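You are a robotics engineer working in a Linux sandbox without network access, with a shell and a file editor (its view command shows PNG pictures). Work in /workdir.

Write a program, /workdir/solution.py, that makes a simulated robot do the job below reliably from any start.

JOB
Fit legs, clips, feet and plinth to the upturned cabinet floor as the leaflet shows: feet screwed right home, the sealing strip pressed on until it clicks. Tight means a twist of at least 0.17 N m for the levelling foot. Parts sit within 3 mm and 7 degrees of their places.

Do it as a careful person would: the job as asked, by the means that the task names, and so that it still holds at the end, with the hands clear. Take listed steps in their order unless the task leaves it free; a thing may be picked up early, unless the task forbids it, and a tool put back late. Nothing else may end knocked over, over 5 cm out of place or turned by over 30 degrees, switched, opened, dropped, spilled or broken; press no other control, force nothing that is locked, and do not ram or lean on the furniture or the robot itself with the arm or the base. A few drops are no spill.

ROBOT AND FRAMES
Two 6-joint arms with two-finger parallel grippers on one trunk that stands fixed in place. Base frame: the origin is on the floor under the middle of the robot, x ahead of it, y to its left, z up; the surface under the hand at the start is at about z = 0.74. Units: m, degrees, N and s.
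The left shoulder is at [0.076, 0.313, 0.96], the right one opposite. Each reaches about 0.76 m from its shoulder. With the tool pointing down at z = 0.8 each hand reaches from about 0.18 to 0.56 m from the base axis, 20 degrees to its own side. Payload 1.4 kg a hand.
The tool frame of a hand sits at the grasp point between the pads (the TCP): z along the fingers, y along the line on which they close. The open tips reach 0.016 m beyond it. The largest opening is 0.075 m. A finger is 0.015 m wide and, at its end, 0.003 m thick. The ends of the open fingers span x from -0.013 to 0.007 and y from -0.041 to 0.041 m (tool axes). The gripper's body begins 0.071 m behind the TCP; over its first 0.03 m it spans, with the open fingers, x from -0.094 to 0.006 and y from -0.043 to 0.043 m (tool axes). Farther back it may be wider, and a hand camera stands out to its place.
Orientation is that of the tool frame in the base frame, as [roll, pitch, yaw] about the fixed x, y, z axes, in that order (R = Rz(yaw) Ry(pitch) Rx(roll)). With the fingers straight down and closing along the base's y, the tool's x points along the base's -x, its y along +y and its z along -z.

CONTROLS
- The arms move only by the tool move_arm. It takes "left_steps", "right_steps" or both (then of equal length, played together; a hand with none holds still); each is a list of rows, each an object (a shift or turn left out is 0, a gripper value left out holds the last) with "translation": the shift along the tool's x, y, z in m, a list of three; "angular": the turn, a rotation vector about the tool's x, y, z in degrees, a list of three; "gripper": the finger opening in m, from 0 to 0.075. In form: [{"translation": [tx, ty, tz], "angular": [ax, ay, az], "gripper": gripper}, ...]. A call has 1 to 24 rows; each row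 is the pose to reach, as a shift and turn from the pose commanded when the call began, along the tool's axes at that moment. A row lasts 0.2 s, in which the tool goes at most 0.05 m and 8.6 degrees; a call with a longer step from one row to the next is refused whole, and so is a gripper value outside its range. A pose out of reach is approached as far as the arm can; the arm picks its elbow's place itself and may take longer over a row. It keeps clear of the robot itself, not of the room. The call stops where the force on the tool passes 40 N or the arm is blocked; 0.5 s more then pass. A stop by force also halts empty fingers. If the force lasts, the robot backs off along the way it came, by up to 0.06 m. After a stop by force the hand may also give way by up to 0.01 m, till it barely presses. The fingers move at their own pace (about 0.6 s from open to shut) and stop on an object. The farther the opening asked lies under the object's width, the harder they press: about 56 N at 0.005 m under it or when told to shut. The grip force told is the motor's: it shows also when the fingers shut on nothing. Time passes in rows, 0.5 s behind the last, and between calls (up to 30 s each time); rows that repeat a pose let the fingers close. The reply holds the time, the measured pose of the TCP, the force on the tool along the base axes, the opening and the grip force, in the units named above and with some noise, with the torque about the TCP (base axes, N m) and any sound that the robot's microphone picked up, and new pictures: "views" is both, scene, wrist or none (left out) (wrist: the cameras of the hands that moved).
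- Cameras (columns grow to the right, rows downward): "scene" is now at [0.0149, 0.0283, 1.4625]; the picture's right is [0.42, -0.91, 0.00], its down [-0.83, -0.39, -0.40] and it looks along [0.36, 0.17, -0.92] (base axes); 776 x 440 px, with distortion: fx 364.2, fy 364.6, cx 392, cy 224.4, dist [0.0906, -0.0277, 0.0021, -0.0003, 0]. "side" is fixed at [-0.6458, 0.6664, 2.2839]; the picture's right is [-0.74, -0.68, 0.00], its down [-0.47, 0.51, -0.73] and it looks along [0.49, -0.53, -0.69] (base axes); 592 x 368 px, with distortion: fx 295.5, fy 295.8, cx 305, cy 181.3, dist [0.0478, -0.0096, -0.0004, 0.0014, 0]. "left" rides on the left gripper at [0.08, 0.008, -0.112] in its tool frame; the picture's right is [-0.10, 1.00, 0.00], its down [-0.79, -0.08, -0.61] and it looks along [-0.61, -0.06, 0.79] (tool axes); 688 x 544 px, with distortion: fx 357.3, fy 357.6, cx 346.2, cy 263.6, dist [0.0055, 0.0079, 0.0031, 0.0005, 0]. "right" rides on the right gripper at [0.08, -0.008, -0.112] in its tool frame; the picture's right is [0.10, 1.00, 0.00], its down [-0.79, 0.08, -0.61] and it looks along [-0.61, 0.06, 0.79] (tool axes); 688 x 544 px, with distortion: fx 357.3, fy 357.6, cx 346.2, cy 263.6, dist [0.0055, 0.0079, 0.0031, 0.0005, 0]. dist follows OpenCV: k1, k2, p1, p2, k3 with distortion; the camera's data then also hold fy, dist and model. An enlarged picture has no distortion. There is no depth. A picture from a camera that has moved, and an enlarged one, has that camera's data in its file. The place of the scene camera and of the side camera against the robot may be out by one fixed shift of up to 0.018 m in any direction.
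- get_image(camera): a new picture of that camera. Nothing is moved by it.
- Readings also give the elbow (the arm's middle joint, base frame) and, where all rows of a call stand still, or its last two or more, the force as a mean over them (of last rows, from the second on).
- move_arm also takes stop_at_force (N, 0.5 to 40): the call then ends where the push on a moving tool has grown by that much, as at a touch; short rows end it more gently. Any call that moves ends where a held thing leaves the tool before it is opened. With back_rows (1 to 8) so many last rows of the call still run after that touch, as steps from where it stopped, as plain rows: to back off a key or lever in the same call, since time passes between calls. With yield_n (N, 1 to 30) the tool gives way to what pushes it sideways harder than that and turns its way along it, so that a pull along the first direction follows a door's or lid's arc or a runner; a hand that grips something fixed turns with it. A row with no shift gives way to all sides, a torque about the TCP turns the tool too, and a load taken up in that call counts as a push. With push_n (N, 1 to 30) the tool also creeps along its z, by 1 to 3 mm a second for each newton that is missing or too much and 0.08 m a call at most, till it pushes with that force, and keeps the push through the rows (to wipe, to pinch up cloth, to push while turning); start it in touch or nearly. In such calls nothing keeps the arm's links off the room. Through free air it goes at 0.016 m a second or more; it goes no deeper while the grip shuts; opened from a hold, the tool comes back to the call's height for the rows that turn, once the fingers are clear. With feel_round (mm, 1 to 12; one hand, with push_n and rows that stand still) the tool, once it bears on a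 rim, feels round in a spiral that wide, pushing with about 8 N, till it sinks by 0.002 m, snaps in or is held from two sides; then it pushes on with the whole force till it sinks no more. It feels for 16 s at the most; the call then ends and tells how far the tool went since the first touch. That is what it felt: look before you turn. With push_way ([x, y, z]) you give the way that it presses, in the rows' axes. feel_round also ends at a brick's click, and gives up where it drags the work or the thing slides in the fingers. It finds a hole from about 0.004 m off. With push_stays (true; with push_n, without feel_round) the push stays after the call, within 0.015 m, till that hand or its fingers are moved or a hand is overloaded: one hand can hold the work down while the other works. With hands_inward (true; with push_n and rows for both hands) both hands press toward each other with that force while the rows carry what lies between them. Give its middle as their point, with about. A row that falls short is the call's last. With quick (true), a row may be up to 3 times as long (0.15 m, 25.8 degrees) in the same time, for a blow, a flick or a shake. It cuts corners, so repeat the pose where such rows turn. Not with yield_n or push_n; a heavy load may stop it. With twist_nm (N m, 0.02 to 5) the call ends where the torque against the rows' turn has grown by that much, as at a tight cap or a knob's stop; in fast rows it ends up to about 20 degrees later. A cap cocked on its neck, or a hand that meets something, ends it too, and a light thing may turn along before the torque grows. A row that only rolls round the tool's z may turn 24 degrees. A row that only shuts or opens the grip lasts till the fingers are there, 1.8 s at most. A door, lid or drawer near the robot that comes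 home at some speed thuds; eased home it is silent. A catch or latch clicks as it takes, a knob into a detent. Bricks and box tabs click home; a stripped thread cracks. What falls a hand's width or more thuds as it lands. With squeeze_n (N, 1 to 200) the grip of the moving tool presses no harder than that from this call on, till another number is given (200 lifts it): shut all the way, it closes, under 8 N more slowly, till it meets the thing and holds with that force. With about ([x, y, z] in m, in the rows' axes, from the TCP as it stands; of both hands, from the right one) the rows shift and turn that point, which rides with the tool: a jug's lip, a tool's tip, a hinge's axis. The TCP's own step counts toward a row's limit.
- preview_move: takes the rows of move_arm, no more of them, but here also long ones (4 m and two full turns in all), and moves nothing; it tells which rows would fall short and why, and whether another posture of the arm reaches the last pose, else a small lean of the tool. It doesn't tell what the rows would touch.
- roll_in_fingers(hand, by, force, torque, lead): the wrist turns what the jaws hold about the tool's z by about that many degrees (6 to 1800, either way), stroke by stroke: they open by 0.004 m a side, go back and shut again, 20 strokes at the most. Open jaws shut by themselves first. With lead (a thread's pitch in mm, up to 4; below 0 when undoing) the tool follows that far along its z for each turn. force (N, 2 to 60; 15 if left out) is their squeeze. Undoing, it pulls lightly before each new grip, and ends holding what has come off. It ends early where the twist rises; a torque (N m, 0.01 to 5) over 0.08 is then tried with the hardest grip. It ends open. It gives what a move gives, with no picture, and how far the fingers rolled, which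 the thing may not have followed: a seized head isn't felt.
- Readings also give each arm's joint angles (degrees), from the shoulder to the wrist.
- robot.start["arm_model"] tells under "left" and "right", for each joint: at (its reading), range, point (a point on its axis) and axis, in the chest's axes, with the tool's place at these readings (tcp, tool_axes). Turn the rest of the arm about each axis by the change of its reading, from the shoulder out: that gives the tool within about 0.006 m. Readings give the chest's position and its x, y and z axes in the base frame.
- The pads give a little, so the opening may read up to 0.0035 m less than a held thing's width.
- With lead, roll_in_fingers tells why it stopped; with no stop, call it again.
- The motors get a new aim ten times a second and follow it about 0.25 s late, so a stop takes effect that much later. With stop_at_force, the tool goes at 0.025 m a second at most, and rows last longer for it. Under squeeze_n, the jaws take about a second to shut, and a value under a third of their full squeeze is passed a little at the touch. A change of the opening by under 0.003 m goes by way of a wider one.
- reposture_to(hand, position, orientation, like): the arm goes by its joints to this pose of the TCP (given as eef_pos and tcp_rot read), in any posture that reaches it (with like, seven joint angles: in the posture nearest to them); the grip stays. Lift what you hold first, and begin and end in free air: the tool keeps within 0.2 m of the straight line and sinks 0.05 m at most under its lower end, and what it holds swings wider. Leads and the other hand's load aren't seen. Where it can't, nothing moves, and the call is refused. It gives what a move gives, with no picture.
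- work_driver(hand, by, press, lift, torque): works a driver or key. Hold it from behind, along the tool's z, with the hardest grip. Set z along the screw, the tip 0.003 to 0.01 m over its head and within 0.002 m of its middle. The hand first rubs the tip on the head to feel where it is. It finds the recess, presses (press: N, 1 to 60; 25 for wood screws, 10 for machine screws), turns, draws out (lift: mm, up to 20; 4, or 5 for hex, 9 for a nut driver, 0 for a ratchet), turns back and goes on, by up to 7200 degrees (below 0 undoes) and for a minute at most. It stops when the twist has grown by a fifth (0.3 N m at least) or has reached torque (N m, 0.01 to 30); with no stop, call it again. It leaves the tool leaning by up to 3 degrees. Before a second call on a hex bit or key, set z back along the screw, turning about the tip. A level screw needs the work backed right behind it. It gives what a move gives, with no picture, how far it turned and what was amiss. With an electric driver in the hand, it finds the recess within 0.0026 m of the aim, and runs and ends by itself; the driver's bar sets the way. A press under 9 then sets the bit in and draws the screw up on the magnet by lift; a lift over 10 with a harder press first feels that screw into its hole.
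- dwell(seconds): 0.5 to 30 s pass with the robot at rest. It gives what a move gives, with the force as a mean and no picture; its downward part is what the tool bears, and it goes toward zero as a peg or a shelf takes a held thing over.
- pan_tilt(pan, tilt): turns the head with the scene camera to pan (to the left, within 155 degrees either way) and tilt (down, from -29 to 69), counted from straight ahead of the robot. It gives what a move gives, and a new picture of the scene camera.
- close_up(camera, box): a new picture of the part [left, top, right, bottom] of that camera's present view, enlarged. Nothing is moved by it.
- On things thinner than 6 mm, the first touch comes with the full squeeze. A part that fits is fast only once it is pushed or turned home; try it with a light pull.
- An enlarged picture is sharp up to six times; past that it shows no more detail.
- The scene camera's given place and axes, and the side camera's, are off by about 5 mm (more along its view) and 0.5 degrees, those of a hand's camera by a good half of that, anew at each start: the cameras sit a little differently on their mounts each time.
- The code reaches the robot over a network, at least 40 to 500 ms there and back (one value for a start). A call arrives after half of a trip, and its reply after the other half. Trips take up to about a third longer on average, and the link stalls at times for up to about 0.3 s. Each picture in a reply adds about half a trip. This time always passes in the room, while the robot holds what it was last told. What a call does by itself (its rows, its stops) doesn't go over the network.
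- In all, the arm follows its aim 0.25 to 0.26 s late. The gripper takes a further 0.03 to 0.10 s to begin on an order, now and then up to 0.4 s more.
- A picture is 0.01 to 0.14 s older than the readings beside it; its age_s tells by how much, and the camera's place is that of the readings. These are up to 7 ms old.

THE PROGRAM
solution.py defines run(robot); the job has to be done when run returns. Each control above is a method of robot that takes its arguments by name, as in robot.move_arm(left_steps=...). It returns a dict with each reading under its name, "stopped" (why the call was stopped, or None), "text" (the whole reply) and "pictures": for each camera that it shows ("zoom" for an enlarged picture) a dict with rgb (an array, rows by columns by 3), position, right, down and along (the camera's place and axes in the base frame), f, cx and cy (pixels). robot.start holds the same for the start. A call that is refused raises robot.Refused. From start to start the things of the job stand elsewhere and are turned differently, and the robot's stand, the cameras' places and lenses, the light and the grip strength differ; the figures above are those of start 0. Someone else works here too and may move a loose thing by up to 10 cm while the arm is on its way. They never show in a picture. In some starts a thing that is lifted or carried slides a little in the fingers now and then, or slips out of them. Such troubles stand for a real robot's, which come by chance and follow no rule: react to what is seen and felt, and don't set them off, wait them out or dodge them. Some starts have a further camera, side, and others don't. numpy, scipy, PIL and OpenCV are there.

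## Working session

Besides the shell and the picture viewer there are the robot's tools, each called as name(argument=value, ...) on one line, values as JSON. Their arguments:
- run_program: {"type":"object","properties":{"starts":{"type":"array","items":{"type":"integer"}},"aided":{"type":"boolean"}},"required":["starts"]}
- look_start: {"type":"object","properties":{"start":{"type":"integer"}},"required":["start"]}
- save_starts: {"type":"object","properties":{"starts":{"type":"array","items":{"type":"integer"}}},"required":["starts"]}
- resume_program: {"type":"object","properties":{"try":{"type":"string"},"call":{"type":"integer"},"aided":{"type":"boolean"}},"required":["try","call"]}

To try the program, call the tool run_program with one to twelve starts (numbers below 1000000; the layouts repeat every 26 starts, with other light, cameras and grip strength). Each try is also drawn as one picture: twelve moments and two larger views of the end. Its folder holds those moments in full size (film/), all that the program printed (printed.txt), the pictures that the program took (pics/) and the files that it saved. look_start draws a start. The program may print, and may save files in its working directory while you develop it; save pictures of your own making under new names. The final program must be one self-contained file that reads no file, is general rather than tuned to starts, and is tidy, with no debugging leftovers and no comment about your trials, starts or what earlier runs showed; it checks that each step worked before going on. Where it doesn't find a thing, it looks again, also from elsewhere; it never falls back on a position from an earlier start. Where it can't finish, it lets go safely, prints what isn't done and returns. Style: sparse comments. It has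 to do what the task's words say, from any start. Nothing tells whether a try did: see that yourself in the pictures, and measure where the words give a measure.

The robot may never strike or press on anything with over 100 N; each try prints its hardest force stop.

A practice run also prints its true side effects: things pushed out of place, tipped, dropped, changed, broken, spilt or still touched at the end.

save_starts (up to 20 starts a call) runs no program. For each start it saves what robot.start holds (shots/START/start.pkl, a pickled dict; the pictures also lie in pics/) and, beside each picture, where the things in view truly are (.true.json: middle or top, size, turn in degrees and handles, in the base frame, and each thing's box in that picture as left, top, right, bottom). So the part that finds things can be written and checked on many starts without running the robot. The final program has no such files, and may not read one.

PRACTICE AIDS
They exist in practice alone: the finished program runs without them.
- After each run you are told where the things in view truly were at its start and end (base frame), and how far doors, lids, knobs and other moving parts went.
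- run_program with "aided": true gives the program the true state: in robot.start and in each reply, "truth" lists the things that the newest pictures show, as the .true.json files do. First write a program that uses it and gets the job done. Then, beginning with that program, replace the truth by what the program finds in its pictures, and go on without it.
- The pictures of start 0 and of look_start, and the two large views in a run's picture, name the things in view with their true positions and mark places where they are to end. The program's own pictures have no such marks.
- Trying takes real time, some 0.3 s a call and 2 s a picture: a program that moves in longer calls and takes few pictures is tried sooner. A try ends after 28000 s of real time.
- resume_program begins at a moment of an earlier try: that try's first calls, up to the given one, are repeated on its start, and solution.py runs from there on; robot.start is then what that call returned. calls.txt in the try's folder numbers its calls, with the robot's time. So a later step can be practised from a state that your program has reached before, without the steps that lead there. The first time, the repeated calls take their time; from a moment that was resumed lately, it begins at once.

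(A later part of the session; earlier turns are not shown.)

```bash
cd /workdir && cat src/plan.py src/parts.py
```

```text
# ---------------------------------------------------------------- grasps and paths

def hand_probe():
    """Points on the hand: place (mm), the finger they ride on, how far open, and the room they need (mm)."""
    rows = []
    heights, *outline = np.array(FINGER[::-1]).T
    for z in (14.7, 7, -3, -15, -28, -42, -55, -69):
        a, b, thick = (np.interp(z, heights, part) for part in outline)
        for x, side in itertools.product(np.linspace(a, b, int((b - a) / (7 - z / 8)) + 2), (-1, 1)):
            need = max(0, -z / 10)
            rows += [(x, 0, z, side, 0, need), (x, side * min(thick, 3 + 3 * (x - a)), z, side, 1, need)]
    for x, y in itertools.product(np.linspace(-94, 8, 6), np.linspace(-1, 1, 5)):
        rows += [(x, 45 * y, -69, 0, 0, 8), (x, 62 * y, -102, 0, 0, 10)]
    for z, t in itertools.product((-125, -160, -195), np.arange(6) * math.pi / 3):
        rows.append((-44 + 36 * math.cos(t), 36 * math.sin(t), z, 0, 0, 12))
    rows += [(x, y, z, 0, 0, 8) for x, y, z in itertools.product((64, 98), (-22, 0, 22), (-96, -130))]
    rows += [(x, 0, -118, 0, 0, 10) for x in (20, 42)]
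    return np.array(rows, float)


PROBE = hand_probe()
NEED = PROBE[:, 5] * MM
PLAY_ROOM = 0.012


def hand_points(width, opening):
    """The probe's points in the tool's frame, for fingers that sweep between two widths."""
    width, opening = np.asarray(width)[..., None], np.asarray(opening)[..., None]
    return PROBE[:, :3] * MM + (PROBE[:, 3] * np.where(PROBE[:, 4], opening, width) / 2)[..., None] * [0, 1, 0]


@functools.lru_cache(None)
def surface(shape, step=0.012):
    """Points along the edges of a shape, and across it."""
    points = np.concatenate([shape.lines[:, :3], shape.corners, shape.centres])
    return points[np.unique((points / step).round(), axis=0, return_index=True)[1]]


class Grasps:
    """Ways to hold a part: the tool's pose in the part's frame, the width between the pads, and a cost."""

    def __init__(self, shape, rows):
        poses = np.array([pose(rz(turn) @ ry(180 - tilt), np.array(spot) * MM) @ at(z=-depth)
                          for spot, turn, tilt, depth, _, _ in rows])
        widths, costs = np.array([row[4:] for row in rows], float).T * [[MM], [1]]
        points = carried(poses, hand_points(widths + 0.002, widths + 0.002))
        room = Solids([Frame(np.eye(4), None, shape)]).distance(points.reshape(-1, 3), 0.01).reshape(len(rows), -1)
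        good = (room > np.where(PROBE[:, 3], 0, 0.004)).all(1)
        self.poses, self.widths, self.costs = poses[good], widths[good], costs[good]
        tree = KDTree(self.poses.reshape(-1, 16))
        self.alike = np.array([tree.query((same @ self.poses).reshape(-1, 16))[1] for same in SAME[shape]])


def all_grasps():
    turns, tilts = range(0, 360, 15), range(-180, 180, 15)
    every = itertools.product
    leg = [((0, 0, 66), turn, tilt, depth, 27.8, depth / 12 + (tilt / 70) ** 2)
           for turn, tilt, depth in every(turns, tilts, (1, 8)) if abs(tilt) <= (135 if depth > 1 else 60)]
    clip = [((0, -5.65 * (turn % 180 == 0), z), turn, tilt, 7, 40 + 11.3 * (turn % 180 == 0),
             (turn % 180 == 0) + abs(z - 10) / 5 + (math.sin(math.radians(tilt)) / 0.8) ** 2)
            for turn, tilt, z in every(range(0, 360, 90), range(-180, 180, 10), (6, 8, 10, 12, 14, 17))]
    foot = [((0, 0, z), turn, tilt, depth, 49, (min(abs(tilt), 90) / 70) ** 2 + (z - 24) / 2)
            for turn, tilt, (z, depth) in every(turns, tilts, ((24, 3), (26, 8))) if z == 24 or abs(tilt) < 90]
    foot += [((0, 0, 10), turn, tilt, 8, 36.1, 1) for turn, tilt in every(turns, tilts) if abs(tilt) >= 135]
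    plinth = [((x, -8, z), turn, tilt, 0, 16, (x / 45) ** 2 + (math.sin(math.radians(tilt)) / 0.8) ** 2)
              for turn, tilt, x, z in every((0, 180), tilts, range(-135, 136, 15), (14, 86))
              if (abs(tilt) <= 90) == (z > 50)]
    plinth += [((x, 3.5, 37), turn, tilt, 14.7, 29.2, 6 + (math.cos(math.radians(tilt)) / 0.4) ** 2)
               for turn, tilt, x in every((90, 270), tilts, (-105, 105)) if 60 <= abs(tilt) <= 120]
    strip = [((x, 0, z), turn, tilt, 9, 22.6, (x / 70) ** 2 + abs(z - 7) / 4 + (math.sin(math.radians(tilt)) / 0.8) ** 2)
             for turn, tilt, x, z in every((0, 180), tilts, range(-100, 101, 25), (5, 7, 9))]
    return {shape: Grasps(shape, rows)
            for shape, rows in ((LEG, leg), (CLIP, clip), (FOOT, foot), (PLINTH, plinth), (STRIP, strip))}


class Terrain:
    """The height of all that stands on the table, also widened by each of several margins."""

    CELL, CORNER, SIZE = 0.002, np.array([-0.2, -0.75]), np.array([560, 880])
    MARGINS = np.array([0, 1, 2, 3, 5, 7, 10, 14]) * CELL

    def __init__(self, bodies, overhead):
        self.overhead = Solids(overhead)
        height = np.full(self.SIZE, TABLE_Z, np.float32)
        for body in bodies:
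            T = body.pose
            for planes, (_, corners) in zip(body.shape.planes @ inv(T), body.shape.solids):
                cells = self.cells(apply(T, corners))
                (x0, y0), (x1, y1) = cells.min(0), cells.max(0) + 1
                x, y = (self.CORNER[i] + self.CELL * np.arange(a, b) for i, (a, b) in enumerate(((x0, x1), (y0, y1))))
                top, bottom = 9.0, -9.0
                for a, b, c, d in planes[planes[:, :3].any(1)]:
                    level = (0.0004 - d - a * x[:, None] - b * y) / (c if abs(c) > 1e-6 else 1e-6)
                    top, bottom = (top, np.maximum(bottom, level)) if c < -1e-6 else (np.minimum(top, level), bottom)
                np.maximum(height[x0:x1, y0:y1], np.where(top > bottom, top, 0), out=height[x0:x1, y0:y1])
        layers = [height]
        for step in range(1, 15):
            height = cv2.dilate(height, cv2.getStructuringElement(cv2.MORPH_RECT if step % 2 else cv2.MORPH_CROSS, (3, 3)))
            if np.isclose(self.MARGINS, step * self.CELL).any():
                layers.append(height)
        self.layers = np.stack(layers, -1)

    def cells(self, points):
        return np.clip(np.rint((points[..., :2] - self.CORNER) / self.CELL).astype(int), 0, self.SIZE - 1)

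    def height(self, points, layer=0):
        cells = self.cells(points)
        return self.layers[cells[..., 0], cells[..., 1], layer]

    def room(self, points, need):
        """The least level room round each set of points beyond what they need; below 0 where they touch."""
        free = (self.height(points, slice(None)) < (points[..., 2] - need - 0.0015)[..., None]).sum(-1)
        return np.minimum((np.append(-0.004, self.MARGINS)[free] - need).min(-1), self.headroom(points))

    def headroom(self, points):
        """The least room that each set of points keeps from the robot itself."""
        return self.overhead.distance(points.reshape(-1, 3), 0.06).reshape(points.shape[:-1]).min(-1, initial=1) - 0.022


def way_out(poses):
    """The direction in which the open hand leaves a grasp: upward between the pads' planes, or backward."""
    closing = poses[..., :3, 1]
    up = UP - closing * closing[..., 2:]
    return unit(np.where(abs(closing[..., 2:]) < 0.5, up, -poses[..., :3, 2]))


def pose_costs(arm, poses, widths, terrain, rise):
    """How awkward each tool pose is for the arm; infinite where it is out of reach or touches something."""
    out = way_out(poses)
    raised = poses.copy()
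    raised[:, :3, 3] += rise * out
    g, room = arm.roughly(poses)
    room = np.minimum(room, arm.roughly(raised)[1] + 2)
    costs = np.where(room > 3, 12 / np.maximum(room, 3) + (g[:, 4] / 1.2) ** 2, np.inf)
    some = np.flatnonzero(room > 3)
    for chunk in np.array_split(some, len(some) // 400 + 1):
        points = carried(poses[chunk], hand_points(widths[chunk], widths[chunk] + PLAY_ROOM))
        free = terrain.room(points, NEED)
        slanted = np.flatnonzero((out[chunk, 2] < 0.98) & (free > 0))
        for share in (0.4, 1.0):
            moved = points[slanted] + share * rise * out[chunk][slanted, None]
            free[slanted] = np.minimum(free[slanted], terrain.room(moved, NEED))
        costs[chunk] += np.where(free > 0, 0.008 / np.maximum(free, 0.001), np.inf)
    return costs


def find_path(arm, goal, terrain, load=None, opening=OPEN):
    """Joint goals that lead to the goal clear of the terrain, and how deep the best way still cuts in."""
    points, start = hand_points(opening, opening)[::2], arm.goal
    if load is not None:
        points = np.concatenate([points, apply(load.local, surface(load.shape))])

    def cut(path):
        steps = np.concatenate([np.linspace(a, b, int(abs(b - a).max() / 0.05) + 2) for a, b in zip(path, path[1:])])
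        poses, _, joints = chain(arm.hand, steps + arm.errors[ZERO])
        spots = carried(arm.base @ poses, points)
        links = np.concatenate([joints[:, 2:5], (joints[:, 2:3] + joints[:, 3:4]) / 2], 1) - 0.04 * UP
        depth = np.maximum((terrain.height(spots, 4) + 0.01 - spots[..., 2]).max(1),
                           (terrain.height(links, 7) - links[..., 2]).max(1))
        close = np.maximum((terrain.height(spots, 7) + 0.025 - spots[..., 2]).max(1), 0)
        headroom = np.minimum(terrain.headroom(spots), terrain.headroom(links[:, 1:3] + 0.04 * UP) - 0.03)
        depth = np.maximum(depth, 0.01 - headroom)
        hard = np.maximum((terrain.height(spots, 1) - spots[..., 2]).max(1), -headroom - 0.01).clip(0)
        return (300 * np.clip(depth, 0, 0.03).sum() + 6 * np.minimum(close, 0.03).sum() + 20 * (hard > 0).sum()
                + np.maximum(spots[..., 2].min(1) - 0.92, 0).sum() * (load is not None)), hard.max()

    def raised(g, rise, back):
        T = chain(arm.hand, g)[0]
        higher, room = inverse(arm.hand, shifted(T, rise * UP - back * unit((T[:3, 3] - root(arm.hand)) * [1, 1, 0])))
        return higher if room > 1 else g - [0, 2.2 * rise, 0, 0, 0, 0]

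    paths = [[start, goal]]
    for rise, back in ((0.04, 0), (0.08, 0), (0.08, 0.06), (0.14, 0.03), (0.2, 0.08)):
        first, last = raised(start, rise, back), raised(goal, rise, back)
        paths += [[start, first, goal], [start, last, goal], [start, first, last, goal],
                  [start, raised((start + goal) / 2, rise, back), goal],
                  [start, first, raised((start + goal) / 2, rise + 0.04, back + 0.03), last, goal]]
    lengths = [np.linalg.norm(np.diff(path, axis=0) * [1.5, 1.5, 1.5, 0.7, 0.7, 0.5], axis=1).sum() for path in paths]
    best = (np.inf, 0, None)
    for i in np.argsort(lengths):
        if lengths[i] < best[0]:
            cost, depth = cut(paths[i])
            best = min(best, (lengths[i] + cost, depth, i))
    return paths[best[2]][1:], best[1]


def viewpoint(arm, points, worth, distance, terrain, solids, clear=0.03):
    """A tool pose from which the hand's camera sees the most worth of these points, and which it sees."""
    count = 4000
    aims = points[DICE.choice(len(points), count, p=worth / worth.sum())]
    back = unit(UP + DICE.normal(size=(count, 3)) * [0.45, 0.45, 0])
    right = unit(np.cross(DICE.normal(size=(count, 3)), back))
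    cameras = np.tile(np.eye(4), (count, 1, 1))
    cameras[:, :3, :3] = np.stack([right, np.cross(right, back), -back], -1) @ rx(-19)
    cameras[:, :3, 3] = aims + back * distance * DICE.uniform(0.85, 1.2, (count, 1))
    g, room = arm.roughly(cameras @ arm.tool.local)
    good = np.flatnonzero(room > 8)
    spots = carried(cameras[good] @ arm.tool.local, hand_points(OPEN, OPEN)[::2])
    good = good[(terrain.room(spots, clear) > -clear + 0.02) & (terrain.headroom(spots) > 0.02)]
    if not len(good):
        return None, np.zeros(len(points), bool)
    q = carried(np.linalg.inv(cameras[good]), points)
    u, v = q[..., 0] / np.maximum(q[..., 2], 0.01), q[..., 1] / np.maximum(q[..., 2], 0.01)
    seen = (abs(u) < 0.85) & (abs(v) < 0.62) & (v < -0.2 + 2 * np.maximum(abs(u) - 0.3, 0))
    sharp = np.minimum(distance / np.linalg.norm(q, axis=-1), 1) ** 2
    fresh = np.minimum(np.linalg.norm(cameras[good, :3, 3] - arm.camera.pose[:3, 3], axis=1) / 0.12, 1)
    scores = (seen * sharp) @ worth * fresh / (1 + 0.1 * np.linalg.norm(g[good] - arm.goal, axis=1))
    options = []
    for i in np.argsort(-scores)[:60]:
        sight = points - cameras[good[i], :3, 3]
        open_view = seen[i] & (solids.cast(cameras[good[i], :3, 3], unit(sight))[0] > np.linalg.norm(sight, axis=1) - 0.01)
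        options.append((scores[i] * (open_view @ worth) / (seen[i] @ worth + 1e-9), i, open_view))
    _, i, open_view = max(options, key=lambda option: option[0])
    return cameras[good[i]] @ arm.tool.local, open_view


# ---------------------------------------------------------------- the things (sizes in mm)

TABLE_Z = 0.74
SOCKETS = [(x, y) for y in (-80, 80) for x in (-105, 105)]
LEG_SEAT, CLIP_SEAT, FOOT_SEAT, LEG_TOP = 21.0, 20.3, 79.3, 94.0
PLINTH_SEAT, STRIP_SEAT = at(0, -114.2, 18), at(0, -8, 89)


def floor_shape():
    s = Shape(6)
    s.box(WHITE, (-150, 150), (-134.7, 135), (0, 18))
    s.block(BLUE, (-150, 150), (-135, -134.7), (0, 17.95))
    arrow = [(-22, -55), (22, -55), (0, -95)]
    s.solid(BLUE, [(x, y, z) for x, y in arrow for z in (17, 18.2)])
    for i in range(3):
        s.line((*arrow[i - 1], 18.2), (*arrow[i], 18.2))
    for x, y in SOCKETS:
        s.square(BLACK, 62, (18, 21), x, y)
        s.collar(BLACK, 35.5, 23, (21, 38), x, y)
    return s.done()


def board_shape(side):
    s = Shape(6)
    s.box(WOOD, (-125, 125), (-165, 165), (0, 12))
    for y in (20, 115):
        s.collar(WOOD, 44, 24, (12, 31), 85 * side, y)
    if side > 0:
        for x, y in itertools.product((-105.5, -78.5), (-67, 53)):
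            s.box(WOOD, (x, x + 8), (y, y + 14), (12, 32))
    return s.done()


def leg_shape():
    s = Shape(3)
    s.chamfer(BLACK, (22.1, 18), (3, 0))
    s.square(BLACK, 22.1, (3, 17))
    s.square(BLACK, 36, (17, CLIP_SEAT))
    s.square(BLACK, 30, (CLIP_SEAT, 43.5))
    s.chamfer(BLACK, (30, 26), (43.5, 46.6))
    s.cylinder(BLACK, 27.8, (46.6, 81.5))
    s.cylinder(BLACK, 21.7, (81.5, LEG_TOP))
    return s.done()


def clip_shape():
    s = Shape(2.5)
    s.collar(ORANGE, 40, 31.7, (0, 20))
    s.box(ORANGE, (-3, 3), (-27.2, -20), (1.8, 18.4))
    s.box(ORANGE, (-9.1, 9.1), (-31.3, -27.2), (1.8, 18.4))
    return s.done()


def foot_shape():
    s = Shape(3)
    s.cylinder(GREY, 36.1, (0, 18.7))
    s.cylinder(BLACK, 22, (-0.1, 1))
    s.cylinder(GREY, 49, (18.7, 29))
    s.cylinder(GREY, 41.7, (29, 31))
    return s.done()


def plinth_shape():
    s = Shape(5)
    s.box(BROWN, (-150, 150), (-16, 0), (0, 100))
    for x in (-105, 105):
        s.box(STEEL, (x - 24, x + 24), (0, 2), (13.5, 60.3))
        for k in (-1, 1):
            s.box(STEEL, (x + k * 10.5, x + k * 14.6), (2, 7.8), (13.5, 60.3))
            s.box(STEEL, (x + k * 4.45, x + k * 14.6), (7.8, 11.7), (13.5, 60.3))
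    return s.done()


def strip_shape():
    s = Shape(6)
    s.block(PALE, (-150, 150), (-11.3, 11.3), (11, 14))
    for k in (-1, 1):
        s.block(PALE, (-150, 150), (k * 8.8, k * 11.3), (0, 11))
    s.outline((-150, 150), (-11.3, 11.3), (0, 14))
    s.outline((-150, 150), (-8.8, 8.8), (0, 11))
    return s.done()


def leaflet_shape(material):
    s = Shape(8)
    sheet = [(-210, 0, 0), (210, 0, 0), (210, 151, 262), (-210, 151, 262)]
    s.solid(material, sheet + [(x, y + 3, z) for x, y, z in sheet])
    s.solid(UNKNOWN, [(x, y, z) for x in (-190, 190) for y, z in ((6, 0), (140, 232), (193, 0))])
    for i in range(4):
        s.line(sheet[i - 1], sheet[i])
    return s.done()


FINGER = [(14.7, -5.9, 6.0, 2.9), (-15, -27.6, 8.0, 6.6), (-55, -52.5, 12, 18.7), (-69, -65, 6, 28)]


def finger_shape(side):
    s = Shape(4)
    cuts = [[(a, 0, z), (b, 0, z), (b, side * thick, z), (0.7 * a + 0.3 * b, side * thick, z)]
            for z, a, b, thick in FINGER]
    for near, far in zip(cuts, cuts[1:]):
        s.solid(ROBOT, near + far)
    for near, far in zip(cuts, cuts[1:3]):
        for i in range(3):
            s.line(near[i], far[i])
    s.line(cuts[0][0], cuts[0][1])
    return s.done()


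def block_shape(material, *blocks):
    s = Shape()
    for block in blocks:
        s.block(material, *block)
    return s.done()


FLOOR, LEG, CLIP, FOOT, PLINTH, STRIP = (floor_shape(), leg_shape(), clip_shape(), foot_shape(),
                                         plinth_shape(), strip_shape())
LEAFLET, LEAFLET_STAND = leaflet_shape(WHITE), leaflet_shape(UNKNOWN)
HAND = block_shape(ROBOT, ((-94, 8), (-62, 62), (-110, -67)), ((-76, -12), (-32, 32), (-200, -110)))
SLAB = block_shape(ROBOT, ((-150, 144), (-420, 420), (810, 842)))
SLAB_SHADE = block_shape(ROBOT, ((-150, 176), (-445, 445), (810, 860)))
NAME = {PLINTH: 'plinth', STRIP: 'sealing strip', LEG: 'leg', FOOT: 'foot', CLIP: 'clip'}
```

```bash
cd /workdir && cat src/vision.py src/geo.py
```

```text
# ---------------------------------------------------------------- fitting shapes to pictures

# For each material, lit and shaded: log brightness, warmth and hue against white, then their spreads.
LOOKS = np.array([
    [[-1.15, -0.012, 0.008, 0.42, 0.022, 0.016], [-1.85, 0.05, 0.005, 0.33, 0.065, 0.035]],
    [[0.00, -0.03, 0.000, 0.15, 0.035, 0.018], [-0.60, 0.00, 0.000, 0.40, 0.040, 0.018]],
    [[-0.60, -0.28, -0.010, 0.15, 0.030, 0.020], [-1.50, -0.26, 0.000, 0.25, 0.050, 0.030]],
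    [[-0.48, 0.215, -0.064, 0.14, 0.028, 0.016], [-1.05, 0.24, -0.058, 0.35, 0.055, 0.020]],
    [[-0.85, 0.24, -0.003, 0.28, 0.040, 0.017], [-1.15, 0.35, -0.030, 0.22, 0.030, 0.018]],
    [[-0.65, 0.45, -0.010, 0.17, 0.070, 0.045], [-1.45, 0.59, -0.020, 0.33, 0.100, 0.060]],
    [[-0.45, 0.00, 0.000, 0.19, 0.018, 0.012], [-1.05, 0.07, -0.005, 0.28, 0.065, 0.018]],
    [[-0.17, -0.012, -0.004, 0.13, 0.018, 0.012], [-0.55, 0.03, -0.003, 0.25, 0.040, 0.014]],
    [[-0.70, 0.03, 0.000, 0.25, 0.035, 0.015], [-1.30, 0.06, 0.000, 0.28, 0.045, 0.020]],
    [[-1.30, 0.00, 0.000, 0.50, 0.050, 0.030], [-1.30, 0.00, 0.000, 0.50, 0.050, 0.030]],
    [[-0.82, -0.16, -0.030, 0.16, 0.020, 0.015], [-1.45, -0.15, -0.025, 0.35, 0.040, 0.025]],
    [[-0.80, 0.00, 0.000, 0.90, 0.300, 0.100], [-0.80, 0.00, 0.000, 0.90, 0.300, 0.100]]], np.float32)
TONES = LOOKS[:, 0, :3]
EMPHASIS, SHADE = np.array([1.0, 3.4, 3.0], np.float32), np.array([0.6, 0, 0])
DICE = np.random.default_rng(0)


def tones(rgb):
    log = np.log(np.maximum(rgb, 0) + np.float32(14))
    return log @ np.array([[1 / 3, 0.5, 0.77], [1 / 3, 0, -1.41], [1 / 3, -0.5, 0.64]], np.float32)


def likelihoods(tone):
    """The log likelihood of each material at each pixel of a white-balanced picture."""
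    planes = np.ascontiguousarray(np.moveaxis(tone, -1, 0))

    def likelihood(look):
        miss = sum(((plane - mean) / spread) ** 2 for plane, mean, spread in zip(planes, look, look[3:]))
        return -np.log(look[3:]).sum() - 5.5 * np.log1p(miss / 8)

    return np.stack([np.maximum(likelihood(lit), likelihood(shaded)) for lit, shaded in LOOKS])


def camera_pose(picture):
    u, _, v = np.linalg.svd(np.stack([picture['right'], picture['down'], picture['along']], 1))
    return pose(u @ v, picture['position'])


class View:
    """An undistorted picture taken by the camera whose pose is the given frame."""

    def __init__(self, picture, frame):
        self.frame = frame
        self.f = np.array([picture['f'], picture.get('fy', picture['f'])], float)
        self.c = np.array([picture['cx'], picture['cy']], float) - 0.5
        self.rgb = np.ascontiguousarray(picture['rgb'])
        self.size = np.array(self.rgb.shape[1::-1])
        if 'dist' in picture:
            K = np.array([[self.f[0], 0, self.c[0]], [0, self.f[1], self.c[1]], [0, 0, 1]])
            grid = cv2.initUndistortRectifyMap(K, np.array(picture['dist'], float), None, K,
                                               tuple(self.size), cv2.CV_32FC1)
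            self.rgb = cv2.remap(self.rgb, *grid, cv2.INTER_CUBIC, borderMode=cv2.BORDER_REPLICATE)
        self.smooth = cv2.GaussianBlur(self.rgb.astype(np.float32), (0, 0), 0.6)
        self.tones, self.hiders = {2: cv2.pyrDown(tones(self.smooth))}, []
        for blur in (4, 8):
            self.tones[blur] = cv2.pyrDown(self.tones[blur // 2])

    def tone(self, pixels, blur):
        return (tones(lookup(self.smooth, pixels)) if blur == 1 else lookup(self.tones[blur], pixels / blur)) * EMPHASIS

    def project(self, points):
        q = apply(inv(self.frame.pose), points)
        return q[..., :2] / np.maximum(q[..., 2:], 0.01) * self.f + self.c, q[..., 2]

    def rays(self, pixels):
        q = (np.asarray(pixels, float) - self.c) / self.f
        return unit(np.concatenate([q, np.ones_like(q[..., :1])], -1) @ self.frame.pose[:3, :3].T)

    def ground(self, pixels, z):
        eye, rays = self.frame.pose[:3, 3], self.rays(pixels)
        return eye + rays * (z - eye[2]) / np.minimum(rays[..., 2:], -1e-3)

    def inside(self, pixels, margin=3):
        return ((pixels > margin) & (pixels < self.size - 1 - margin)).all(-1)

    def sees(self, body):
        q = apply(inv(self.frame.pose), body.middle)
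        return (abs(q[:2] - (self.size / 2 - self.c) / self.f * q[2])
                < self.size / 2 / self.f * q[2] + 1.6 * body.shape.radius).all()


def lookup(image, pixels):
    flat = pixels.reshape(len(pixels), -1, 2).astype(np.float32)
    out = cv2.remap(image, flat, None, cv2.INTER_LINEAR, borderMode=cv2.BORDER_REPLICATE)
    return out.reshape(pixels.shape[:-1] + image.shape[2:])


def render(view, bodies, stride, box=None):
    """Inverse depth and material of the bodies at every stride-th pixel of a box of the view."""
    low, high = (np.zeros(2, int), (view.size - 1) // stride + 1) if box is None else box
    u, v = (((np.arange(low[i], high[i]) * stride - view.c[i]) / view.f[i]).astype(np.float32) for i in (0, 1))
    near, label = np.zeros((len(v), len(u)), np.float32), np.full((len(v), len(u)), UNKNOWN, np.uint8)
    to_camera = inv(view.frame.pose)
    for body in bodies:
        T = to_camera @ body.pose
        for planes, (material, corners) in zip(body.shape.planes @ inv(T), body.shape.solids):
            q = apply(T, corners)
            if q[:, 2].max() < 0.01:
                continue
            spots = (q[:, :2] / np.maximum(q[:, 2:], 1e-4) * view.f + view.c) / stride - low
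            (a, b), (c, d) = np.clip([spots.min(0), spots.max(0) + 1], 0, high - low).astype(int)
            planes = planes[planes[:, :3].any(1)]
            front = planes[:, 3] > 0
            if a < c and b < d and front.any():
                k = (-planes[:, :3] / (planes[:, 3:] + 1e-12)).astype(np.float32)[:, :, None, None]
                w = (k[:, 0] * u[a:c] + k[:, 2]) + k[:, 1] * v[b:d, None]
                enter = w[front].min(0)
                hit = enter > np.maximum(w[~front].max(0, initial=0), near[b:d, a:c])
                near[b:d, a:c][hit], label[b:d, a:c][hit] = enter[hit], material
    return near, label


def agreement(seen, change):
    """How well a change of tone seen across an edge bears out the expected one, from 0 to 1."""
    size = np.sqrt(np.einsum('...i,...i', change, change)) + 1e-6
    along = np.einsum('...i,...i', seen, change) / size
    cosine = along / (np.sqrt(np.einsum('...i,...i', seen, seen)) + 1e-6)
    return np.clip(along / np.minimum(0.45 * size, 0.5), 0, 1) * np.clip(cosine / 0.6, 0, 1)


class Edges:
    """The edge points of a body that a view should show, and the change of tone across each."""

    def __init__(self, view, body, bodies, solids, most=260):
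        self.view, self.body = view, body
        T, eye = body.pose, view.frame.pose[:3, 3]
        lines = body.shape.edges(apply(inv(T), eye))
        points = apply(T, lines[:, :3])
        pixels, depth = view.project(points)
        along = view.project(points + MM * lines[:, 3:] @ T[:3, :3].T)[0] - pixels
        keep = np.flatnonzero(view.inside(pixels) & (depth > 0.04)
                              & (np.linalg.norm(along, axis=1) > 0.25 * MM * view.f[0] / np.maximum(depth, 0.01)))
        keep = keep[np.linspace(0, len(keep) - 1, min(len(keep), 3 * most)).astype(int)]
        normal = unit(along[keep] @ np.array([[0.0, 1], [-1, 0]]))
        span = np.maximum(1.0, 0.45 * MM * view.f[0] / depth[keep])[:, None]
        rays = view.rays(np.concatenate([pixels[keep] - span * normal, pixels[keep] + span * normal]))
        far, solid, face = (a.reshape(2, len(keep), *a.shape[1:]) for a in solids.cast(eye, rays))
        hits = eye + rays.reshape(2, -1, 3) * far[..., None]
        own = ((solids.owner[solid] == bodies.index(body))
               & (abs(((hits - points[keep]) * face).sum(-1)) < 0.6 * MM)
               & (np.linalg.norm(hits - points[keep], axis=-1) < 0.012))
        behind = far > np.linalg.norm(points[keep] - eye, axis=1) - 0.002
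        material = solids.materials[solid]
        tone = TONES[material] + SHADE * (np.maximum(face[..., 2:], 0) - 1)
        change = (tone[1] - tone[0]) * EMPHASIS
        strong = (np.linalg.norm(change, axis=1) > 0.35) & (material != UNKNOWN).all(0) & (material[0] != material[1])
        crease = ((face[0] * face[1]).sum(1) < 0.8) | (abs(far[0] - far[1]) > 0.02)
        good = np.flatnonzero(own.any(0) & (own | behind).all(0) & (strong | crease))
        good = good[np.linspace(0, len(good) - 1, min(len(good), most)).astype(int)]
        self.local, self.normal = lines[keep[good], :3], normal[good]
        self.change, self.strong, self.materials = change[good], strong[good], material[:, good]
        self.found, self.trust = pixels[keep[good]], np.zeros(len(good))

    def pixels(self):
        return self.view.project(apply(self.body.pose, self.local))[0]

    def match(self, radius):
        """Finds the picture's edge near each point, within radius pixels."""
        if not len(self.local):
            return
        steps = np.arange(-math.ceil(radius) - 3, math.ceil(radius) + 4.0)
        middle = self.pixels()
        track = middle[:, None] + steps[None, :, None] * self.normal[:, None]
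        side = 1.2 * (self.normal @ np.array([[0.0, 1], [-1, 0]]))[:, None]
        profile = sum(lookup(self.view.smooth, track + k * side) for k in (-1, 0, 1)) / 3
        slope = np.linalg.norm(profile[:, 4:-2] - profile[:, 2:-4], axis=-1)
        before = np.linalg.norm(profile[:, 3:-3] - profile[:, 1:-5], axis=-1)
        after = np.linalg.norm(profile[:, 5:-1] - profile[:, 3:-3], axis=-1)
        tone = tones(profile) * EMPHASIS
        seen = tone[:, 5:-1] - tone[:, 1:-5]
        plain = 0.5 * np.clip((np.linalg.norm(seen, axis=-1) - 0.06) / 0.2, 0, 1)
        alike = (self.materials[0] == self.materials[1])[:, None]
        plain = np.where(alike & (np.linalg.norm(seen[..., 1:], axis=-1) > 0.25 + 0.5 * abs(seen[..., 0])), 0, plain)
        score = np.where(self.strong[:, None], agreement(seen, self.change[:, None]), plain)
        score = score * ((slope >= before) & (slope > after) & (slope > 4)) * self.view.inside(track[:, 3:-3], 2)
        best = (score * np.exp(-0.7 * (steps[3:-3] / radius) ** 2)).argmax(1)
        pick = np.arange(len(best)), best
        fine = 0.5 * (before[pick] - after[pick]) / (before[pick] + after[pick] - 2 * slope[pick] - 1e-6)
        self.found = middle + (steps[3:-3][best] + np.clip(fine, -0.5, 0.5))[:, None] * self.normal
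        self.trust = score[pick]

    def misses(self):
        return ((self.found - self.pixels()) * self.normal).sum(1)

    def rows(self, free):
        """How each point moves across its edge with the free frames."""
        C = self.view.frame.pose
        points = apply(self.body.pose, self.local)
        q = apply(inv(C), points)
        n = self.normal * self.view.f / q[:, 2:]
        pull = np.concatenate([n, -(n * q[:, :2]).sum(1, keepdims=True) / q[:, 2:]], 1) @ C[:3, :3].T
        J = np.zeros((len(points), 6 * len(free)))
        for i, frame in enumerate(free):
            sign = int(self.body.rides(frame)) - int(self.view.frame.rides(frame))
            if sign:
                T = frame.pose
                J[:, 6 * i:6 * i + 3] = sign * np.cross(points - T[:3, 3], pull) @ T[:3, :3]
                J[:, 6 * i + 3:6 * i + 6] = sign * pull @ T[:3, :3]
        return J


def trace(views, targets, bodies, most=260):
    traced = []
    for view in views:
        solids = Solids(bodies + view.hiders)
        traced += [Edges(view, body, bodies, solids, most) for body in targets if view.sees(body)]
    return [edges for edges in traced if len(edges.local)]


def fit(views, targets, bodies, free, radii=(8, 4, 2.5, 2), most=260):
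    """Moves the free frames till the targets' edges lie on those of the pictures."""
    for radius in radii:
        traced = trace(views, targets, bodies, most)
        for edges in traced:
            edges.match(radius)
        for width in (0.6, 0.4, 0.3):
            H, b = np.zeros((6 * len(free),) * 2), np.zeros(6 * len(free))
            for edges in traced:
                miss, J = edges.misses(), edges.rows(free)
                w = edges.trust / (1 + (miss / (width * radius)) ** 2) ** 2 / max(1.0, 0.4 * radius) ** 2
                H += J.T @ (J * w[:, None])
                b += J.T @ (w * miss)
            for i, frame in enumerate(free):
                own = slice(6 * i, 6 * i + 6)
                H[own, own] += frame.weight
                b[own] += frame.weight @ twist(frame.local, frame.prior)
            for frame, step in zip(free, np.linalg.solve(H, b).reshape(-1, 6)):
                frame.local = twisted(frame.local, step)
    spread = np.linalg.inv(H)
    for i, frame in enumerate(free):
        frame.spread = spread[6 * i:6 * i + 6, 6 * i:6 * i + 6]
    return traced


def support(traced, body=None, within=1.3):
    """The share of the clear edge points that the pictures bear out, and their number."""
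    hits = [(edges.trust * (abs(edges.misses()) < within))[edges.strong] > 0.3
            for edges in traced if body is None or edges.body is body]
    hits = np.concatenate(hits) if hits else np.zeros(0)
    return hits.sum() / max(len(hits), 1), len(hits)


def poses_of(twists):
    T = np.tile(np.eye(4), (len(twists), 1, 1))
    T[:, :3, :3], T[:, :3, 3] = Rotation.from_rotvec(twists[:, :3]).as_matrix(), twists[:, 3:]
    return T


def search(view, traced, frame, spread, count=500):
    """Moves a body, or the camera, to the pose within this spread that the picture bears out best."""
    parts = [(apply(e.body.pose, e.local[e.strong]), e.normal[e.strong], e.change[e.strong]) for e in traced]
    if sum(len(part[0]) for part in parts) < 8:
        return
    points, normal, change = (np.concatenate(part) for part in zip(*parts))
    some = np.linspace(0, len(points) - 1, min(len(points), 130)).astype(int)
    points, normal, change = points[some], normal[some], change[some].astype(np.float32)
    beside = points + view.project(points)[1][:, None] / view.f[0] * (normal @ view.frame.pose[:3, :2].T)
    local = apply(inv(frame.pose), np.concatenate([points, beside])).astype(np.float32)
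    seen_from, root = inv(view.frame.pose) @ frame.pose, np.linalg.cholesky(spread)
    best, width, blur = np.zeros((1, 6)), 1.0, 9
    while blur > 1:
        draws = best[np.arange(count) % len(best)] + width * DICE.normal(size=(count, 6))
        draws[:len(best)] = best
        q = carried((seen_from @ poses_of(draws @ root.T)).astype(np.float32), local)
        spots, across = np.split(q[..., :2] / np.maximum(q[..., 2:], 0.01) * view.f.astype(np.float32)
                                 + view.c.astype(np.float32), 2, 1)
        if width == 1:
            scatter = np.median(spots.std(0).max(-1))
        blur = 2 ** int(np.clip(np.log2(width * scatter / 2.5 + 1e-6), 0, 3))
        across = (across - spots) * (0.5 + blur)
        seen = view.tone(spots + across, blur) - view.tone(spots - across, blur)
        score = (agreement(seen, change) * view.inside(spots)).mean(1) - 0.004 * (draws ** 2).sum(1)
        best = draws[np.argsort(-score)[:count // 25]]
        blur, width = 9 if width * scatter > 2.5 else 1, width * 0.5
    step = poses_of(best[:1] @ root.T)[0]
    frame.local = frame.local @ (inv(step) if frame is view.frame else step)
import functools
import itertools
import math

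import cv2
import numpy as np
from scipy.spatial import ConvexHull, KDTree
from scipy.spatial.transform import Rotation

cv2.setNumThreads(1)

MM = 0.001
UP = np.array([0.0, 0.0, 1.0])


# ---------------------------------------------------------------- geometry

def unit(v):
    v = np.asarray(v, float)
    return v / (np.linalg.norm(v, axis=-1, keepdims=True) + 1e-12)


def rot(vector):
    return cv2.Rodrigues(np.array(vector, float))[0]


def rot_vector(R):
    return Rotation.from_matrix(R).as_rotvec()


def rx(degrees):
    return rot([math.radians(degrees), 0, 0])


def ry(degrees):
    return rot([0, math.radians(degrees), 0])


def rz(degrees):
    return rot([0, 0, math.radians(degrees)])


def pose(R=None, p=(0, 0, 0)):
    T = np.eye(4)
    if R is not None:
        T[:3, :3] = R
    T[:3, 3] = p
    return T


def at(x=0.0, y=0.0, z=0.0):
    return pose(None, (x * MM, y * MM, z * MM))


def inv(T):
    return pose(T[:3, :3].T, -T[:3, :3].T @ T[:3, 3])


def apply(T, points):
    return np.asarray(points) @ T[:3, :3].T + T[:3, 3]


def carried(poses, points):
    return points @ np.swapaxes(poses[..., :3, :3], -1, -2) + poses[..., None, :3, 3]


def shifted(T, shift):
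    return pose(T[:3, :3], T[:3, 3] + shift)


def twist(A, B):
    """Turn and shift from pose A to pose B, in A's axes."""
    D = inv(A) @ B
    return np.concatenate([rot_vector(D[:3, :3]), D[:3, 3]])


def twisted(T, step):
    return T @ pose(rot(step[:3]), step[3:])


def gap(A, B):
    """Distance (m) and angle (degrees) between two poses."""
    step = twist(A, B)
    return float(np.linalg.norm(step[3:])), math.degrees(np.linalg.norm(step[:3]))


def blend(A, B, share):
    return twisted(A, share * twist(A, B))


def angle(a, b):
    return math.degrees(math.acos(np.clip(unit(a) @ unit(b), -1, 1)))


def heading(v):
    return math.degrees(math.atan2(v[1], v[0]))


def align(a, b):
    """The least turn that takes direction a to direction b."""
    return rot(unit(np.cross(a, b)) * math.radians(angle(a, b)))


def weights(turn, shift):
    """Information matrix for spreads in degrees and mm, one or three of each."""
    spread = np.concatenate([np.radians(np.broadcast_to(turn, 3)), np.broadcast_to(shift, 3) * MM])
    return np.diag(spread ** -2.0)


def spreads(turn, shift, T=np.eye(4)):
    """Covariance, in the axes of pose T, of a turn and a shift with these spreads along the outer axes."""
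    R = T[:3, :3].T
    carry = np.block([[R, np.zeros((3, 3))], [R @ np.cross(np.eye(3), T[:3, 3]).T, R]])
    return carry @ np.linalg.inv(weights(turn, shift)) @ carry.T
```

```bash
cd /workdir && cat exp/dev.py exp/harness.py exp/lib.py exp/replay.py; cat build.sh; cat tools/dj.py; cat exp/ed.py
```

```text
# ======== dev harness (not part of the final program)
import pickle, time, os, sys, traceback
np.set_printoptions(precision=2, suppress=True, linewidth=170)
class Logged:
    def __init__(s, robot):
        s._r = robot; s.Refused = robot.Refused; s.start = robot.start; s.n = 0; s.last = robot.start; s.truth = []; s.floor = None
        s.f = open('log.pkl', 'wb'); s._save('start', {}, robot.start)
    def _save(s, name, kw, r):
        e = dict(r) if isinstance(r, dict) else {'refused': str(r)}
        e['pictures'] = {c: {**{k: v for k, v in p.items() if k != 'rgb'}, 'jpg': cv2.imencode('.png', p['rgb'][..., ::-1], [cv2.IMWRITE_PNG_COMPRESSION, 1])[1]} for c, p in e.get('pictures', {}).items()}
        e['call'], e['kw'] = name, kw
        pickle.dump(e, s.f); s.f.flush()
    def __getattr__(s, name):
        fn = getattr(s._r, name)
        def call(**kw):
            s.n += 1
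            try: r = fn(**kw)
            except s.Refused as err:
                s._save(name, kw, err); raise
            s._save(name, kw, r)
            if 't' in r: s.last = r
            if r.get('truth') and r.get('pictures'):
                s.truth = r['truth'] + [t for t in s.truth if not any(u['name'] == t['name'] and np.linalg.norm(np.subtract(u['centre'], t['centre'])) < 0.02 for u in r['truth'])]
                s.floor = next((t for t in r['truth'] if t['name'] == 'cabinet floor'), s.floor)
            return r
        return call
def truth_pose(t, shape):
    R = rz(t['yaw']); return pose(R, np.array(t['centre']) - R @ shape.middle)
def down(p, yaw=0, tilt=0):
    return pose(rz(yaw) @ ry(180 - tilt), p)
def draw(view, traced, scale=1, gamma=0.7):
    im = (255 * (view.rgb / 255.) ** gamma).astype(np.uint8)
    im = cv2.resize(im, None, fx=scale, fy=scale, interpolation=cv2.INTER_CUBIC)
    for e in traced:
        if e.view is not view: continue
        ok = (e.trust > 0.15) & (abs(e.misses()) < 1.3)
        for p, o, s in zip(e.pixels(), ok, e.strong):
            q = ((p + 0.5) * scale - 0.5) * 16
            cv2.circle(im, (int(q[0]), int(q[1])), 18, ((0, 255, 0) if s else (0, 200, 255)) if o else ((255, 0, 0) if s else (255, 0, 255)), -1, cv2.LINE_AA, 4)
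    return im
def tw(A, B):
    t = twist(A, B); return np.r_[np.degrees(t[:3]), t[3:] * 1e3]

# ======== dev hooks
class DEV: robot = None; n = 0; shots = True; t0 = time.process_time(); truth = []
TRUE_NAMES = {LEG: 'cabinet leg', CLIP: 'plinth clip', FOOT: 'levelling foot', PLINTH: 'plinth', STRIP: 'sealing strip', FLOOR: 'cabinet floor'}
def LOG(*a):
    r = DEV.robot
    print('[%d %.0f]' % (r.n, r.last.get('t', 0)) if r is not None else '', *a, flush=True)
def SHOT(view, traced, tag):
    if DEV.robot is None or not DEV.shots: return
    DEV.n += 1; cv2.imwrite('d%03d_c%d_%s.jpg' % (DEV.n, DEV.robot.n, tag), draw(view, list(traced or []) + list(getattr(view, 'traced', [])))[..., ::-1], [cv2.IMWRITE_JPEG_QUALITY, 85])
def HEARD(arm): return [l for l in arm.reply['text'].split('\n') if not l.startswith(('t:', 'left', 'right', 'chest', 'head', 'truth'))and len(l) < 200] or ''
def TRUTH(part):
    r = DEV.robot
    if r is None: return ''
    T = [t for t in r.truth if t['name'] == TRUE_NAMES[part.shape]]
    if not T: return 'truth: none'
    t = min(T, key=lambda t: np.linalg.norm(np.array(t['centre']) - part.middle))
    f = r.floor; w = DEV.world.floor
    d = np.array(t['centre']) - part.middle if f is None else apply(w.pose @ inv(truth_pose(f, FLOOR)), t['centre']) - part.middle
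    return 'truth: d %s tilt %.0f/%.0f' % ((d * 1e3).round(0), t['tilt'], angle(part.pose[:3, 2], UP))
def REPORT(world):
    LOG('REPORT cpu %.0f' % (time.process_time() - DEV.t0), 'extent', world.extent.ravel(), 'missing', {NAME[s]: world.missing(s) for s in COUNT if world.missing(s)})
    for p in world.loose(): LOG('   ', NAME[p.shape], p.middle, TRUTH(p))
def DEBUG(*a): pass
def KNOWN(robot): return dict(robot=robot, LEG=LEG, CLIP=CLIP, FOOT=FOOT, PLINTH=PLINTH, STRIP=STRIP, FLOOR=FLOOR, HAND=HAND, SLAB=SLAB, LEAFLET_STAND=LEAFLET_STAND)
CLASSES = ('Frame', 'Arm', 'Shape', 'World', 'Slot', 'Job', 'Planner', 'View', 'Grasps')
def CHECKPOINT(job):
    r = DEV.robot
    if r is None or not DEV.shots: return
    known = {id(v): k for k, v in KNOWN(r).items()}; known[id(job.planner.grasps)] = 'grasps'
    for a in job.world.arms.values(): a.reply = {**a.reply, 'pictures': {}}
    w = job.world.whole; w.rgb = w.smooth = w.tones = None
    with open('cp%04d.pkl' % r.n, 'wb') as f:
        P = pickle.Pickler(f)
        P.persistent_id = lambda o: known.get(id(o)) or (('class', o.__name__) if isinstance(o, type) and o.__name__ in CLASSES else None)
        P.dump(job)
def restore(robot, path):
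    U = pickle.Unpickler(open(path, 'rb')); K = {**KNOWN(robot), 'grasps': all_grasps()}
    U.persistent_load = lambda k: globals()[k[1]] if isinstance(k, tuple) else K[k]
    return U.load()
def ONTROUBLE(job):
    e = sys.exc_info()[1]; tb = traceback.extract_tb(e.__traceback__)
    LOG('TROUBLE', e, '<-', ' '.join('%s:%d' % (f.name, f.lineno) for f in tb[1:]))
PATIENCE = 4
def run(robot):
    import contextlib, resource, json
    robot = DEV.robot = Logged(robot)
    with open('out.txt', 'w') as f, contextlib.redirect_stdout(f):
        try:
            if robot.start['t'] > 1:
                path = open('/workdir/resume.txt').read().strip(); job = restore(robot, path); robot.n = int(path[-8:-4])
            else: job = Job(robot)
            DEV.world = job.world; job.run()
        except Exception: traceback.print_exc(file=f)
        LOG('END cpu %.0f mem %d' % (time.process_time() - DEV.t0, resource.getrusage(0).ru_maxrss // 1024))
    L = open('out.txt').read().split('\n')
    print('\n'.join([l[:160] for l in L if 'TROUBLE' in l][:6] + L[-3:]))
import os,sys
os.environ['OMP_NUM_THREADS']=os.environ['OPENBLAS_NUM_THREADS']='1'
for f in ['src/geo.py','src/shape.py','src/vision.py','src/parts.py','src/arm.py','src/plan.py','src/find.py','src/world.py','src/job.py','exp/dev.py','exp/harness.py']:
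    if os.path.exists('/workdir/'+f): exec(compile(open('/workdir/'+f).read(),'/workdir/'+f,'exec'))
import pickle,time,glob,json
def load(run,pics=True):
    f=open(f'/workdir/runs/{run}/log.pkl','rb'); L=[]
    while True:
        try: e=pickle.load(f)
        except (EOFError,pickle.UnpicklingError): break
        L+=e if isinstance(e,list) else [e]
    if pics:
        for e in L: unpack(e)
    return L
def unpack(e):
    for p in e['pictures'].values():
        if 'jpg' in p and 'rgb' not in p: p['rgb']=cv2.imdecode(p['jpg'],1)[...,::-1].copy()
    return e
def tile(ims,cols,name='a',w=None):
    if w: ims=[cv2.resize(i,(w,int(i.shape[0]*w/i.shape[1])),interpolation=cv2.INTER_AREA) for i in ims]
    h=max(i.shape[0] for i in ims); w=max(i.shape[1] for i in ims)
    S=np.zeros((h*((len(ims)+cols-1)//cols),w*cols,3),np.uint8)
    for k,i in enumerate(ims): S[(k//cols)*h:(k//cols)*h+i.shape[0],(k%cols)*w:(k%cols)*w+i.shape[1]]=i
    cv2.imwrite('/workdir/out/'+name+'.png',S[...,::-1])
import os,sys
os.environ['OMP_NUM_THREADS']=os.environ['OPENBLAS_NUM_THREADS']='1'
import pickle,cv2,numpy as np
class Done(BaseException): pass
class Replay:
    class Refused(Exception): pass
    def __init__(s,run,stop=10**9):
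        s.f=open(f'/workdir/runs/{run}/log.pkl','rb'); s.start=s._next(); s.n=0; s.stop=stop
    def _next(s):
        try: e=pickle.load(s.f)
        except (EOFError,pickle.UnpicklingError): raise Done
        for p in e['pictures'].values(): p['rgb']=cv2.imdecode(p.pop('jpg'),1)[...,::-1].copy()
        return e
    def __getattr__(s,name):
        def call(**kw):
            s.n+=1
            if s.n>s.stop: raise Done
            e=s._next()
            if e['call']!=name: print('DIVERGED',s.n,name,e['call']); raise Done
            if 'refused' in e: raise s.Refused(e['refused'])
            return e
        return call
#!/bin/bash
cd /workdir; cat src/{geo,shape,vision,parts,arm,plan,find,world,job}.py "$@" > solution.py; python3 -c "import ast;ast.parse(open('solution.py').read())"; wc -l solution.py
import sys,glob,cv2,numpy as np
run=sys.argv[1]; fs=[f for k in sys.argv[2].split(',') for f in sorted(glob.glob(f'/workdir/runs/{run}/d{int(k):03d}*'))]
w=int(sys.argv[3]) if len(sys.argv)>3 else 560; cols=int(sys.argv[4]) if len(sys.argv)>4 else 3
ims=[]
for f in fs:
    i=cv2.imread(f); i=cv2.resize(i,(w,int(i.shape[0]*w/i.shape[1])),interpolation=cv2.INTER_AREA); cv2.putText(i,f.split('/')[-1][1:-4],(4,16),0,.55,(0,255,255),2); ims.append(i)
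h=max(i.shape[0] for i in ims); S=np.zeros((h*((len(ims)+cols-1)//cols),w*min(cols,len(ims)),3),np.uint8)
for k,i in enumerate(ims): S[(k//cols)*h:(k//cols)*h+i.shape[0],(k%cols)*w:(k%cols)*w+w]=i
cv2.imwrite('/workdir/out/a.png',S)
def sub(f,a,b,n=1):
    f='/workdir/src/'+f+'.py' if '/' not in f else f
    s=open(f).read(); assert s.count(a)>=1,(f,a); assert n!=1 or s.count(a)==1,('many',f,a); open(f,'w').write(s.replace(a,b) )
```

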